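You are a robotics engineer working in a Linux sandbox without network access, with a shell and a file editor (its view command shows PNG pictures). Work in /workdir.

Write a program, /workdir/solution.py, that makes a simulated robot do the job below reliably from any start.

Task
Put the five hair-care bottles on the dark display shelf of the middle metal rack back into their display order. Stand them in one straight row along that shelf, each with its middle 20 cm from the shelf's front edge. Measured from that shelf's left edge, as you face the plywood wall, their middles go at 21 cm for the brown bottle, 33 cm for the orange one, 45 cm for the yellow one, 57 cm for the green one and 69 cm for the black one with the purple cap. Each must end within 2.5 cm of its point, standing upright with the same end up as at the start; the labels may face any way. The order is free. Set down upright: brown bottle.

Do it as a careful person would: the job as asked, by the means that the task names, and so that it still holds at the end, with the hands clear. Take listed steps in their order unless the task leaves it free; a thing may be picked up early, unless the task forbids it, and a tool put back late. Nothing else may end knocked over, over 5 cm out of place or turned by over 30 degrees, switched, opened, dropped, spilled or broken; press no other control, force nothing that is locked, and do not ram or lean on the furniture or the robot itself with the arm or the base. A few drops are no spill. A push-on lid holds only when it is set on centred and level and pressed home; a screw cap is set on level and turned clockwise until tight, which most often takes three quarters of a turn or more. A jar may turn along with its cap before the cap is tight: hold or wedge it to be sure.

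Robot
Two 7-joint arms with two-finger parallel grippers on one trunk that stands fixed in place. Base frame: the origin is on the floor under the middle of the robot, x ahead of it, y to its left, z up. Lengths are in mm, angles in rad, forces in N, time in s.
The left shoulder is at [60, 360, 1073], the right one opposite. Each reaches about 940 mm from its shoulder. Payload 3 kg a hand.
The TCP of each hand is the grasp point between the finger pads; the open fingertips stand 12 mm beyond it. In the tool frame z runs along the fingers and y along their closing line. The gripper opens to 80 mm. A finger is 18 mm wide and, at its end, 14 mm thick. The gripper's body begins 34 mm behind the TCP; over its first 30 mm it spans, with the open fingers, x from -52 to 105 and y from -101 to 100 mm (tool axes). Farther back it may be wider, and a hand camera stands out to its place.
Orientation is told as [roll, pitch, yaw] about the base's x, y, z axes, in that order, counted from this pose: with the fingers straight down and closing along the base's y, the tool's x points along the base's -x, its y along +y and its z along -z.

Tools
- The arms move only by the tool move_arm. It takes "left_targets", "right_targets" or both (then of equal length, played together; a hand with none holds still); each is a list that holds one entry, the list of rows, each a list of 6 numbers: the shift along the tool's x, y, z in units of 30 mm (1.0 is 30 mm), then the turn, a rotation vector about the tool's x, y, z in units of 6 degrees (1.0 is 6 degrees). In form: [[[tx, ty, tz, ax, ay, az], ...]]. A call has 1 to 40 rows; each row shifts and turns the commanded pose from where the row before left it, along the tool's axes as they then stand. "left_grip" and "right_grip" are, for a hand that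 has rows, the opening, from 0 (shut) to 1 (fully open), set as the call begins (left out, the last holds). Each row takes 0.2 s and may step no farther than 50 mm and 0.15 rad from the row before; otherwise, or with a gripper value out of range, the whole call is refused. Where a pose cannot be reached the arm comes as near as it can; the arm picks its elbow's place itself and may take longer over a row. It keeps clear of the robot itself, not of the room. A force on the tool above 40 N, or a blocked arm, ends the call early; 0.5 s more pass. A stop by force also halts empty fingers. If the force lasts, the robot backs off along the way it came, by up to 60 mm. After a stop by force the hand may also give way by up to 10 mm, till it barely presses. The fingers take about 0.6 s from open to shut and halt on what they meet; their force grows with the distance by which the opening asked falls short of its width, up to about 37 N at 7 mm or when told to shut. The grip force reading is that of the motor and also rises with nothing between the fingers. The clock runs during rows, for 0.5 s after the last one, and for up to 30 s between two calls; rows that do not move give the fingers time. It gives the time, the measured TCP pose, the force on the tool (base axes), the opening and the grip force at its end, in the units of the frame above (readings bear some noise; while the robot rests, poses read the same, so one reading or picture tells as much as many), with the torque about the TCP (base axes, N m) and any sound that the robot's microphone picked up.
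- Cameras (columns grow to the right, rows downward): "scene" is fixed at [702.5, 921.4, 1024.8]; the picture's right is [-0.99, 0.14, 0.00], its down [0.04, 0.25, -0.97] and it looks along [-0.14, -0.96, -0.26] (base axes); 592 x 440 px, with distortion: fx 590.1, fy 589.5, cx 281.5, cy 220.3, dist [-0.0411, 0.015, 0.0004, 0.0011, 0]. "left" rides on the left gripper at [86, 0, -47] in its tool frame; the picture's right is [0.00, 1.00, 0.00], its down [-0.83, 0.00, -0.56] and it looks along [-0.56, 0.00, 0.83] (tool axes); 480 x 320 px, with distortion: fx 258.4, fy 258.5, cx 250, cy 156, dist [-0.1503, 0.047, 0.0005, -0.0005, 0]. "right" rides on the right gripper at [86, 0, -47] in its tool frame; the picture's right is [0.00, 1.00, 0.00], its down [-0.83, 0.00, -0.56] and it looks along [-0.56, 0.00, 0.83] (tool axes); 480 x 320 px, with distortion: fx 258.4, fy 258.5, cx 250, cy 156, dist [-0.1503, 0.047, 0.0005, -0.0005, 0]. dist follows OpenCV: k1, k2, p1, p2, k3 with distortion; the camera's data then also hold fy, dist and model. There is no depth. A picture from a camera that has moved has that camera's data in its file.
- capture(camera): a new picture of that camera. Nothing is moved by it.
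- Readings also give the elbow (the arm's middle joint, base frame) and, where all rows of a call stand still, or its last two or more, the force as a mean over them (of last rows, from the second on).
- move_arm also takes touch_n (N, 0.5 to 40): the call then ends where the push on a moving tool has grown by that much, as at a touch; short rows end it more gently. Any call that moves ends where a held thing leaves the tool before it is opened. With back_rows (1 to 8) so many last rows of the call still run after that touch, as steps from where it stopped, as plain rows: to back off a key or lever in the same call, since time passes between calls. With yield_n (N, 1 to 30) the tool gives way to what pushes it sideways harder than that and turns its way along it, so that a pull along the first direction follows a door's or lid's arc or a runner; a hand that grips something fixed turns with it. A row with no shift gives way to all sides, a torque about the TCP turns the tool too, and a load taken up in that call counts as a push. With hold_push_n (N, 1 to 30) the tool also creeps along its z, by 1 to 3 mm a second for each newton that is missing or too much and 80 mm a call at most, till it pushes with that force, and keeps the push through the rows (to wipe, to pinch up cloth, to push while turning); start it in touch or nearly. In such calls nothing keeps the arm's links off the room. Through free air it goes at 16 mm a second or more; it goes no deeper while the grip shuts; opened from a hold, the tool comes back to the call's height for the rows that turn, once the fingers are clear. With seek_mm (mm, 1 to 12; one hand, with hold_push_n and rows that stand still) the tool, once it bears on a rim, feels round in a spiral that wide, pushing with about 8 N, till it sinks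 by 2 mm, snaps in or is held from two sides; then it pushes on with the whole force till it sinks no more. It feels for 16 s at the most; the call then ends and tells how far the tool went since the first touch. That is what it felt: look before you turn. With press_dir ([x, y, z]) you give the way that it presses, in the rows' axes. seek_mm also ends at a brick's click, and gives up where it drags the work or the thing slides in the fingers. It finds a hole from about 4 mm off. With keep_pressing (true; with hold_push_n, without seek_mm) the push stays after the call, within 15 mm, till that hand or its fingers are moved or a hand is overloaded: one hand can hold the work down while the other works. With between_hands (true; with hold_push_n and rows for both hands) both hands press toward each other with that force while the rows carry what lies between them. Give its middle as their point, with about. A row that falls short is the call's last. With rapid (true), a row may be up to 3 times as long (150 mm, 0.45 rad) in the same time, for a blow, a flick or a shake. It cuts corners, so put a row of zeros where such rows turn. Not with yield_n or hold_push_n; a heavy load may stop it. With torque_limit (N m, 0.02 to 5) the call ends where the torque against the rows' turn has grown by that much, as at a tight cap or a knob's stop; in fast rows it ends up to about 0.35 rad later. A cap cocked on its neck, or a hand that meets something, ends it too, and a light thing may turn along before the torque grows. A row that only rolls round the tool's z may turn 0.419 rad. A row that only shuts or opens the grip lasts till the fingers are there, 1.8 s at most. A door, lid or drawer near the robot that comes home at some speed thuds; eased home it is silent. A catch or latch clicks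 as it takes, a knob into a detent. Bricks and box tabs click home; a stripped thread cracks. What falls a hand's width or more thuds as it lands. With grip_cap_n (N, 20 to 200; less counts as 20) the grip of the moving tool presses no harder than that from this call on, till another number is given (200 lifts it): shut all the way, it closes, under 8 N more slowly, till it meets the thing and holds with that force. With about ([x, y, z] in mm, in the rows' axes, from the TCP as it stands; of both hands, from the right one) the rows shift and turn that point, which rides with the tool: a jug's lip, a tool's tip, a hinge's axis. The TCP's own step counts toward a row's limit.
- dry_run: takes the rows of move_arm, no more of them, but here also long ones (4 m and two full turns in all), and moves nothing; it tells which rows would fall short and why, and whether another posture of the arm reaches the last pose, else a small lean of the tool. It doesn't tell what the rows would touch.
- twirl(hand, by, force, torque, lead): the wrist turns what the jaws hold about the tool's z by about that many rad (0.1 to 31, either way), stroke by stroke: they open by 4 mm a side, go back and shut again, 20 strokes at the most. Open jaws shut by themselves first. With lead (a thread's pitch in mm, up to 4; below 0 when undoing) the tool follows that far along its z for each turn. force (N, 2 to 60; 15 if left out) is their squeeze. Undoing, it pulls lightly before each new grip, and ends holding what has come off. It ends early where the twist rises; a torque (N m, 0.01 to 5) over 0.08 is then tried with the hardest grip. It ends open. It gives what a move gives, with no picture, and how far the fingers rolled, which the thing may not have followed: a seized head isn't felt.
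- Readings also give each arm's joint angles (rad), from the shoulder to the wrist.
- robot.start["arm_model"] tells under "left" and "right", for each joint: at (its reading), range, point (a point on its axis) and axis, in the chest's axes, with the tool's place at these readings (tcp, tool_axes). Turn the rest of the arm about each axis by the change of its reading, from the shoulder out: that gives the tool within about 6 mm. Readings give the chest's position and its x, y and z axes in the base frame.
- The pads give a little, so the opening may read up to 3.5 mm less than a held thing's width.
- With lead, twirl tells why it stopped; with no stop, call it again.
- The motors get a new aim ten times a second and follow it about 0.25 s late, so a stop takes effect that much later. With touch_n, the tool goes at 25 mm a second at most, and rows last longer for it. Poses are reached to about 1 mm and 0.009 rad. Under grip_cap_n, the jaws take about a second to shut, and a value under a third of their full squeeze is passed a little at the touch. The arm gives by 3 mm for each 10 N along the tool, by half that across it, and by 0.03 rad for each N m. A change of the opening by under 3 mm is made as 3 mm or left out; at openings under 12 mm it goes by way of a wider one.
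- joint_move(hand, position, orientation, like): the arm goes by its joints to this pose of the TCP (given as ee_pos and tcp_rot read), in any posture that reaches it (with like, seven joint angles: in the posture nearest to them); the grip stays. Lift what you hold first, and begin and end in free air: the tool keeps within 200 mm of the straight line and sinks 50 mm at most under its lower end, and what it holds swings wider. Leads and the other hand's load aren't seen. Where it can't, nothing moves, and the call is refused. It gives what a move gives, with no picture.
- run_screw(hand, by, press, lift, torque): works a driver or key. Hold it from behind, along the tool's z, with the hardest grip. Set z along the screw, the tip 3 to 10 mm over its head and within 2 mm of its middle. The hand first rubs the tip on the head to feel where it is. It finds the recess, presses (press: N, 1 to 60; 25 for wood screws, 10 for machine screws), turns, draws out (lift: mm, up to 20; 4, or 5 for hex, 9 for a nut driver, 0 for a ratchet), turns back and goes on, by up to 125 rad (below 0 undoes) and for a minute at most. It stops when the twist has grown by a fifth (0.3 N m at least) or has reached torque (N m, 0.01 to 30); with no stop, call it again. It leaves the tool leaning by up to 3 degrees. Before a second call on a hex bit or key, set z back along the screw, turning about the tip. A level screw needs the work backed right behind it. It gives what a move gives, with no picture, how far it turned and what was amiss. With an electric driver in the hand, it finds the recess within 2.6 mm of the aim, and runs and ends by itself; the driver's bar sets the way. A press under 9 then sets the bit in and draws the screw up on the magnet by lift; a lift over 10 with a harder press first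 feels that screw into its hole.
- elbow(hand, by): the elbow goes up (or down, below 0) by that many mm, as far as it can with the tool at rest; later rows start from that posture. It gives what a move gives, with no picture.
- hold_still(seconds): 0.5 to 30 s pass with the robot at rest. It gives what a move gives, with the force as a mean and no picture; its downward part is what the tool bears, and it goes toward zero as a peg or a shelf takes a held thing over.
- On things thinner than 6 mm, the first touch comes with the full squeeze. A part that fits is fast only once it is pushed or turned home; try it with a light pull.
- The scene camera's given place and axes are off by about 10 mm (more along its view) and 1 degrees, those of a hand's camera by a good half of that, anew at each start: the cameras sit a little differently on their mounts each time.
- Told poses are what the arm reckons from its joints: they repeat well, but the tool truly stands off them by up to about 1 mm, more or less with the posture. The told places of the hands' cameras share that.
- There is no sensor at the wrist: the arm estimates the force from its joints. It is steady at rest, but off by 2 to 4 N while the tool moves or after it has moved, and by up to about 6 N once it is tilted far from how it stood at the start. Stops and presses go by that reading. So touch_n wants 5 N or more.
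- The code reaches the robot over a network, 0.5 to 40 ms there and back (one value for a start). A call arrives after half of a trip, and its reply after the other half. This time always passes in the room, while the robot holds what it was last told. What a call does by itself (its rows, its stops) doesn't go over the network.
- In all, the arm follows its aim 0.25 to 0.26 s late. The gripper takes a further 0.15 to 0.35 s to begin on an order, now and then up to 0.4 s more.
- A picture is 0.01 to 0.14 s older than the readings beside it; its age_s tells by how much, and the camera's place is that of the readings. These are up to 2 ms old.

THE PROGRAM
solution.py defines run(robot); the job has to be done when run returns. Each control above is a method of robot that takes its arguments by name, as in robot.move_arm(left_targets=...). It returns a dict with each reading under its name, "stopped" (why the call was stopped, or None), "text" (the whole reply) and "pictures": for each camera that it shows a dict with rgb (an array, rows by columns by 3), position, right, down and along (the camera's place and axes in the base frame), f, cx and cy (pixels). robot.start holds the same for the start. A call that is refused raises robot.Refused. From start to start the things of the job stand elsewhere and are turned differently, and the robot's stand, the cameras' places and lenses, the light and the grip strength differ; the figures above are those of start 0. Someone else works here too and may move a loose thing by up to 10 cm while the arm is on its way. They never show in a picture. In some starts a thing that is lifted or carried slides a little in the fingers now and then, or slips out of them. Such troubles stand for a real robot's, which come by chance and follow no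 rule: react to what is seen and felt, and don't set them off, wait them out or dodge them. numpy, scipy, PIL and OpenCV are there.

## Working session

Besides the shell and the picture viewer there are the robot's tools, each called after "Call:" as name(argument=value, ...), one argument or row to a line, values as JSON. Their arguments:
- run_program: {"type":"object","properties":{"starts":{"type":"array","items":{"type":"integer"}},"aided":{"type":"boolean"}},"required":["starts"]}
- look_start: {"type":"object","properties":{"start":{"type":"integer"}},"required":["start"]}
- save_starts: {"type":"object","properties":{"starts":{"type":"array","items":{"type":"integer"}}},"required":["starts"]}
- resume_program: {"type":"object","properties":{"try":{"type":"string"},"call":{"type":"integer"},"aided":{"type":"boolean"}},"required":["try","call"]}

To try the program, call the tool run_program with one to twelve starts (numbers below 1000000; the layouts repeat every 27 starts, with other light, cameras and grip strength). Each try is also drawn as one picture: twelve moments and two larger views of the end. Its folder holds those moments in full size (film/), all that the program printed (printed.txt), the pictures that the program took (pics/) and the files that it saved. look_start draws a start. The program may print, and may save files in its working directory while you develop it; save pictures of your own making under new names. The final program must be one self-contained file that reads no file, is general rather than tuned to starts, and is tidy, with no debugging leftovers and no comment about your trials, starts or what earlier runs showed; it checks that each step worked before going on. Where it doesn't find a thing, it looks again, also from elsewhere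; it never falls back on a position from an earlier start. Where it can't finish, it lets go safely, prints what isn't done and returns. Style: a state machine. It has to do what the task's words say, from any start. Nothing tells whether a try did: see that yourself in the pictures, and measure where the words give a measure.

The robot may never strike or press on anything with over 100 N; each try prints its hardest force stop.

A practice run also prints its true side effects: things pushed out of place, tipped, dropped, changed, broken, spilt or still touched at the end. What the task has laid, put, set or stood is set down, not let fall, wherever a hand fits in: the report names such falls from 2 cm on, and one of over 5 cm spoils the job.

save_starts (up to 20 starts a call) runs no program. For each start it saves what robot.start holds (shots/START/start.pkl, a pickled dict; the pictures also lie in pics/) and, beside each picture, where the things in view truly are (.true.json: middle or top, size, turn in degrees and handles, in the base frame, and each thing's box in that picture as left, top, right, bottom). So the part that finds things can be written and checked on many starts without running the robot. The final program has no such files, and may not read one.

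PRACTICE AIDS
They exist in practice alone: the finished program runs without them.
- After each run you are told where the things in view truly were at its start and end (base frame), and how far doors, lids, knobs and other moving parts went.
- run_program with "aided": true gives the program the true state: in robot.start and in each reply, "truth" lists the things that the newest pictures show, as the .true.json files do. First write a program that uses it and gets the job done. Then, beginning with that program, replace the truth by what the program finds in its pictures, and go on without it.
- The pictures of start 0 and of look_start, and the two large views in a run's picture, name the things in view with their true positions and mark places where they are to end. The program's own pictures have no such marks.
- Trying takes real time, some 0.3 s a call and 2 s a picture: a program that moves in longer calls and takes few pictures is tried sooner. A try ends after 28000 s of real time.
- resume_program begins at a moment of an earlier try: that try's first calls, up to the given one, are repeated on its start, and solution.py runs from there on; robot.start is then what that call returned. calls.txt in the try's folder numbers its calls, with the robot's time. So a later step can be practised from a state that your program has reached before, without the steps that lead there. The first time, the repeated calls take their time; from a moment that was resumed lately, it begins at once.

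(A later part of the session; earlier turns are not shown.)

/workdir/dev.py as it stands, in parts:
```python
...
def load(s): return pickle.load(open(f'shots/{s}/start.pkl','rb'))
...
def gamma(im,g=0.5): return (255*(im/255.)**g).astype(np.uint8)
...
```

```bash
cd /workdir && ls runs/005_start0 runs/005_start0/pics && cat runs/005_start0/calls.txt | cut -c1-200 | head -30; grep -E "ee_pos|tcp_rot|angles|clock|ft_force" runs/005_start0/printed.txt | cut -c1-120 | head -80; python3 - <<'E'
import pickle,numpy as np,cv2
st,log=pickle.load(open('runs/005_start0/log.pkl','rb'))
ims=[c['pictures'][h]['rgb'][::-1,::-1] for h,c,r in log]
ims+= [ims[0]*0]*2
cv2.imwrite('pics/t.png',np.vstack([np.hstack(ims[i:i+4]) for i in range(0,16,4)])[...,::-1])
print(log[0][1]['truth'].__class__, str(log[0][1]['truth'])[:600])
E
```

```text
runs/005_start0:
calls.txt
film
film.png
log.pkl
pics
printed.txt
solution.py

runs/005_start0/pics:
000_left.json
000_left.png
000_right.json
000_right.png
000_scene.json
000_scene.png
003_left.json
003_left.png
004_right.json
004_right.png
006_left.json
006_left.png
007_right.json
007_right.png
010_left.json
010_left.png
011_right.json
011_right.png
013_left.json
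013_left.png
014_right.json
014_right.png
016_left.json
016_left.png
017_right.json
017_right.png
020_left.json
020_left.png
021_right.json
021_right.png
023_left.json
023_left.png
024_right.json
024_right.png
1 1.6 s move_arm
2 2.9 s move_arm
3 2.9 s capture
4 2.9 s capture
5 4.8 s move_arm
6 4.8 s capture
7 4.8 s capture
8 7.6 s move_arm
9 7.6 s capture
10 7.6 s capture
11 9.3 s move_arm
12 9.3 s capture
13 9.3 s capture
14 11.8 s move_arm
15 11.9 s capture
16 11.9 s capture
17 15.6 s move_arm
18 15.6 s capture
19 15.6 s capture
20 17.8 s move_arm
21 17.8 s capture
22 17.8 s capture
23 17.8 s dry_run
clock: 1.6
left_ee_pos: [528.0, 289.7, 1000.3]
left_tcp_rot: [0.0, -0.002, 0.0]
left_ft_force: [0.2, 3.1, -1.5]
left_joint angles: [0.086, -0.131, 0.063, 2.417, 0.01, 0.853, 0.141]
right_ee_pos: [491.4, -207.1, 1000.1]
right_tcp_rot: [0.0, 0.0, 0.0]
right_ft_force: [-0.2, 0.6, 0.6]
right_joint angles: [0.885, -0.202, -0.541, 2.463, -0.138, 0.855, 0.443]
chest axes: [[1.0, 0.0, -0.0001], [0.0, 1.0, 0.0], [0.0001, 0.0, 1.0]] ['stopped', 'text', 'clock', 'left_ee_pos', 'left
clock: 2.9
left_ee_pos: [500.9, 200.0, 999.6]
left_tcp_rot: [0.0, -0.002, 0.0]
left_ft_force: [-2.0, 3.8, -1.2]
left_joint angles: [0.173, -0.143, 0.175, 2.431, 0.031, 0.85, 0.325]
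right_ee_pos: [500.4, -199.5, 999.8]
right_tcp_rot: [0.0, 0.0, 0.0]
right_ft_force: [-1.0, -0.5, 0.9]
right_joint angles: [0.894, -0.164, -0.541, 2.428, -0.112, 0.857, 0.433]
chest axes: [[1.0, 0.0, 0.0], [0.0, 1.0, 0.0], [0.0, 0.0, 1.0]] ['stopped', 'text', 'clock', 'left_ee_pos', 'left_tcp_ro
clock: 4.8
left_ee_pos: [499.6, 240.3, 1050.0]
left_tcp_rot: [-0.002, 0.264, -0.611]
left_ft_force: [-2.5, 2.3, -1.3]
left_joint angles: [0.175, -0.106, 0.119, 2.21, -0.07, 1.29, -0.291]
right_ee_pos: [499.3, -240.4, 1050.8]
right_tcp_rot: [0.0, 0.256, 0.609]
right_ft_force: [0.8, 2.9, -0.1]
right_joint angles: [0.899, -0.133, -0.585, 2.211, -0.148, 1.292, -0.222]
chest axes: [[1.0, 0.0, 0.0], [0.0, 1.0, 0.0], [0.0, 0.0, 1.0]] ['stopped', 'text', 'clock', 'left_ee_pos', 'left_tcp_ro
clock: 7.6
left_ee_pos: [520.6, 159.7, 1049.7]
left_tcp_rot: [0.0, 0.267, 0.612]
left_ft_force: [-0.1, 1.3, -1.6]
left_joint angles: [0.178, -0.026, 0.155, 2.136, 0.236, 1.199, 0.843]
right_ee_pos: [520.4, -160.5, 1049.2]
right_tcp_rot: [-0.007, 0.264, -0.609]
right_ft_force: [-0.5, -1.9, 0.5]
right_joint angles: [0.859, -0.028, -0.517, 2.133, 0.211, 1.201, 0.857]
chest axes: [[1.0, 0.0, 0.0], [0.0, 1.0, 0.0], [0.0, 0.0, 1.0]] ['stopped', 'text', 'clock', 'left_ee_pos', 'left_tcp_ro
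clock: 9.3
left_ee_pos: [599.2, 220.3, 1030.7]
left_tcp_rot: [0.005, 0.17, 0.0]
left_ft_force: [0.3, 2.4, -2.0]
left_joint angles: [0.127, 0.161, 0.12, 1.941, 0.017, 1.208, 0.241]
right_ee_pos: [600.0, -220.5, 1030.3]
right_tcp_rot: [0.001, 0.173, 0.0]
right_ft_force: [1.8, 0.9, -0.7]
right_joint angles: [0.833, 0.197, -0.628, 1.936, 0.162, 1.22, 0.134]
chest axes: [[1.0, 0.0, 0.0001], [0.0, 1.0, 0.0], [-0.0001, 0.0, 1.0]] ['stopped', 'text', 'clock', 'left_ee_pos', 'left
clock: 11.8
left_ee_pos: [560.1, 169.5, 1000.5]
left_tcp_rot: [-0.002, 0.002, 1.047]
left_ft_force: [0.5, 0.2, -1.8]
left_joint angles: [0.234, 0.045, 0.129, 2.206, -0.003, 0.888, 1.414]
right_ee_pos: [560.1, -168.7, 999.6]
right_tcp_rot: [0.002, -0.002, -1.052]
right_ft_force: [1.1, 0.2, 1.5]
right_joint angles: [0.972, 0.058, -0.611, 2.208, 0.04, 0.887, 1.388]
chest axes: [[1.0, 0.0, 0.0001], [0.0, 1.0, 0.0], [-0.0001, 0.0, 1.0]] ['stopped', 'text', 'clock', 'left_ee_pos', 'left
clock: 15.6
left_ee_pos: [560.0, 240.8, 959.7]
left_tcp_rot: [0.0, 0.0, -0.874]
left_ft_force: [-1.9, 1.5, -1.3]
left_joint angles: [0.119, 0.054, 0.117, 2.316, -0.01, 0.773, -0.632]
right_ee_pos: [559.5, -241.0, 961.1]
right_tcp_rot: [0.004, -0.002, 0.876]
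right_ft_force: [1.1, 1.1, 1.0]
right_joint angles: [0.78, 0.058, -0.548, 2.316, 0.049, 0.778, -0.679]
chest axes: [[1.0, 0.0, 0.0], [0.0, 1.0, 0.0], [0.0, 0.0, 1.0]] ['stopped', 'text', 'clock', 'left_ee_pos', 'left_tcp_ro
clock: 17.8
left_ee_pos: [480.5, 200.0, 949.9]
left_tcp_rot: [-0.002, -0.176, 0.002]
left_ft_force: [-1.6, -0.4, -1.9]
left_joint angles: [0.143, -0.157, 0.236, 2.653, -0.059, 0.48, 0.431]
right_ee_pos: [480.9, -200.0, 949.6]
right_tcp_rot: [-0.003, -0.175, -0.003]
right_ft_force: [1.6, -0.2, -0.2]
right_joint angles: [0.84, -0.168, -0.489, 2.642, -0.298, 0.503, 0.606]
chest axes: [[1.0, 0.0, -0.0001], [0.0, 1.0, 0.0], [0.0001, 0.0, 1.0]] ['stopped', 'text', 'clock', 'left_ee_pos', 'left
<class 'list'> [{'name': 'conditioner bottle', 'centre': [592.0, 69.0, 706.0], 'size': [62.0, 44.0, 213.0], 'yaw': -168.0, 'tilt': 0, 'foot_top_z': [600.0, 813.0]}, {'name': 'middle rack display shelf', 'top': [728.0, 0.0, 600.0], 'size': [815.0, 327.0], 'yaw': -90.0}, {'name': 'conditioner bottle', 'centre': [666.0, 281.0, 706.0], 'size': [62.0, 44.0, 213.0], 'yaw': 102.0, 'tilt': 0, 'foot_top_z': [600.0, 813.0]}, {'name': 'conditioner bottle', 'centre': [666.0, 152.0, 706.0], 'size': [62.0, 44.0, 213.0], 'yaw': -77.0, 'tilt': 0, 'foot_top_z': [600.0, 813.0]}, {'name': 'shampoo bottle', 'centre': [594.0, -2
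```

View /workdir/pics/t.png

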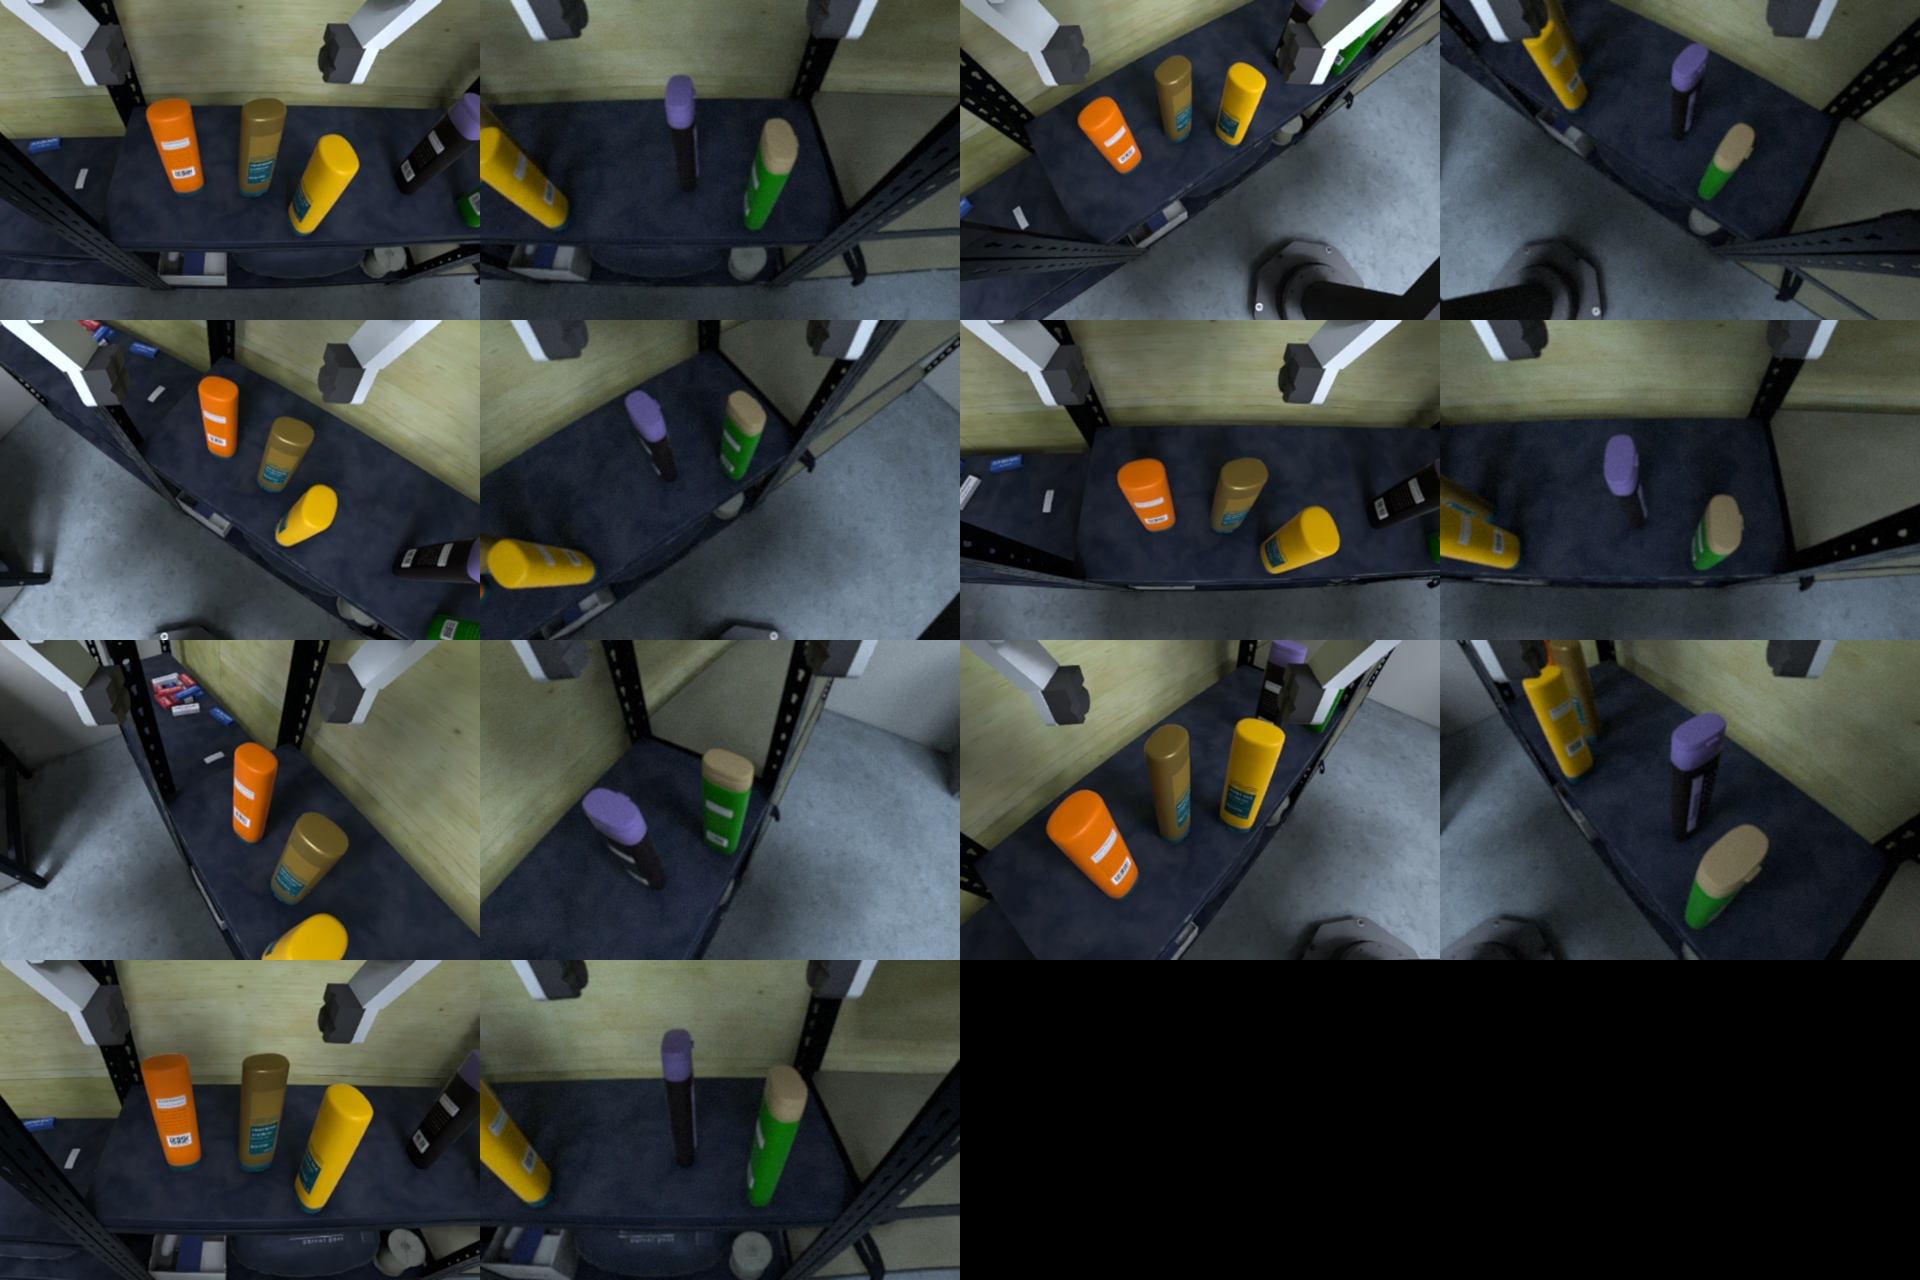

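```bash
cd /workdir && python3 - <<'E'
from dev import *
def crop(s,c,box,k,flip=False):
    im=load(s)['pictures'][c]['rgb']
    if flip: im=im[::-1,::-1]
    x0,y0,x1,y1=box
    return cv2.resize(gamma(im[y0:y1,x0:x1],0.7),None,fx=k,fy=k,interpolation=cv2.INTER_CUBIC)
a=crop(4,'scene',(50,110,400,340),4)
b=crop(21,'scene',(50,110,450,340),3.5)
cv2.imwrite('pics/t.png',np.vstack([a,b])[...,::-1])
E
```

```text
(no output)
```

View /workdir/pics/t.png

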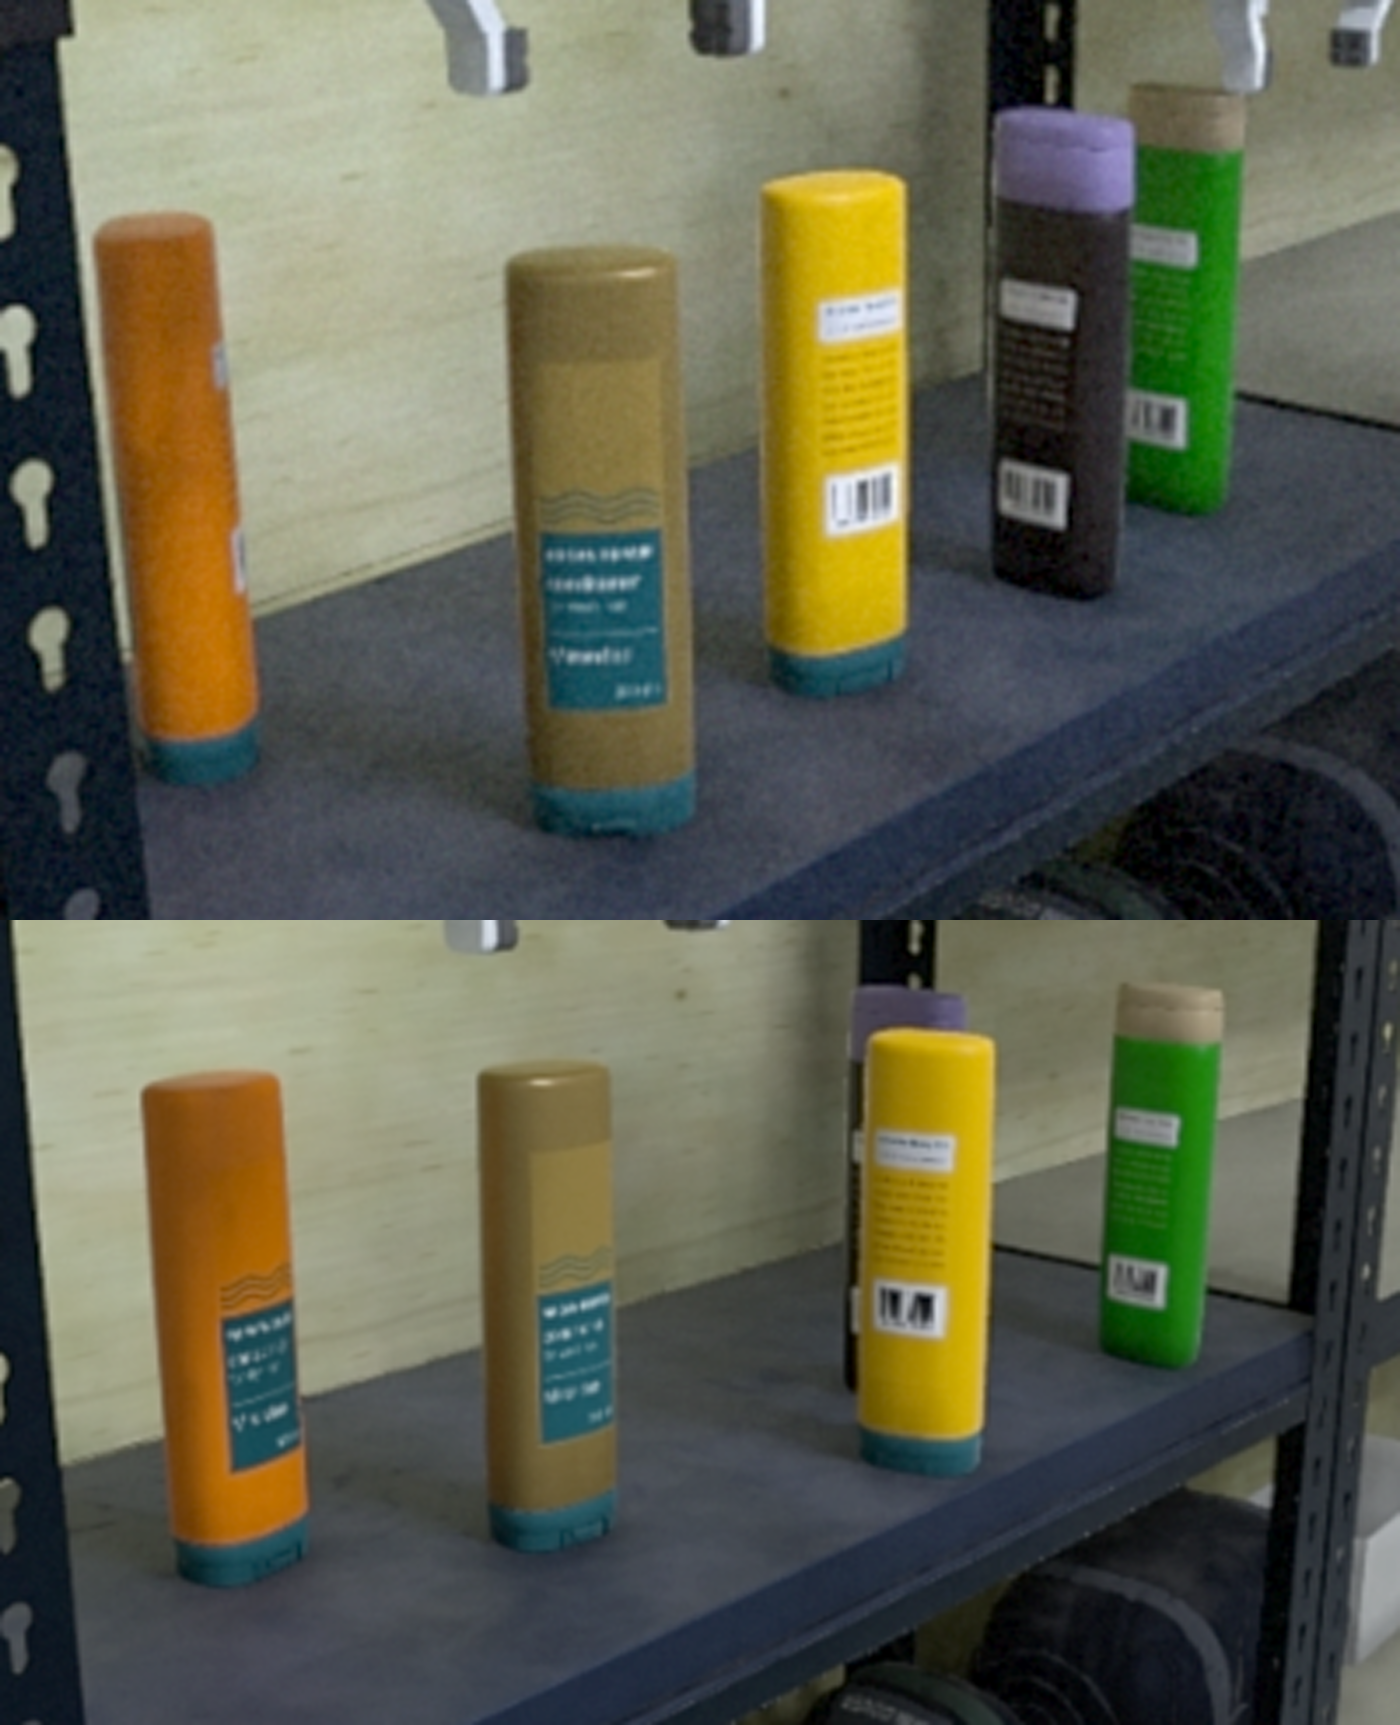

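```bash
cd /workdir && cat > solution.py <<'E'
import numpy as np, pickle, time
from scipy.spatial.transform import Rotation as Rot
R0=np.diag([-1.,1,-1])
def rot(rpy): return Rot.from_euler('xyz',rpy).as_matrix()@R0
def pose(r,h): return np.array(r[h+'_ee_pos'],float),rot(r[h+'_tcp_rot'])
def count(a,b): return int(max(1,np.ceil(np.linalg.norm(b[0]-a[0])/35),np.ceil(Rot.from_matrix(a[1].T@b[1]).magnitude()/0.13)))
def rows(a,b,n):
    w=Rot.from_matrix(a[1].T@b[1]).as_rotvec()/n; d=(b[0]-a[0])/n; R=a[1]; out=[]
    for i in range(n):
        out.append([*(R.T@d/30),*(w/np.radians(6))]); R=R@Rot.from_rotvec(w).as_matrix()
    return [[float(v) for v in r] for r in out]
def run(robot):
    st={'r':robot.start}; log=[]
    def go(L,Rr):
        a,b=pose(st['r'],'left'),pose(st['r'],'right')
        n=max(count(a,L),count(b,Rr))
        st['r']=robot.move_arm(left_targets=[rows(a,L,n)+[[0]*6]],right_targets=[rows(b,Rr,n)+[[0]*6]])
        if st['r']['stopped']: print(st['r']['stopped'])
    def snap():
        for h in ('left','right'):
            c=robot.capture(camera=h); log.append((h,c,st['r']))
    a,b=pose(st['r'],'left'),pose(st['r'],'right')
    go((np.array([*a[0][:2],960]),a[1]),(np.array([*b[0][:2],960]),b[1]))
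    d=np.radians
    for x,y,z,p,yw in [(520,170,1030,8,0),(540,170,1030,15,45),(490,170,950,-12,0),(560,180,1010,8,-45),(700,170,1020,12,0)]:
        go((np.array([x,y,z]),rot(d([0,p,yw]))),(np.array([x,-y,z]),rot(d([0,p,-yw]))))
        snap()
    pickle.dump((robot.start,log),open('log.pkl','wb'))
E
```

```text
(no output)
```

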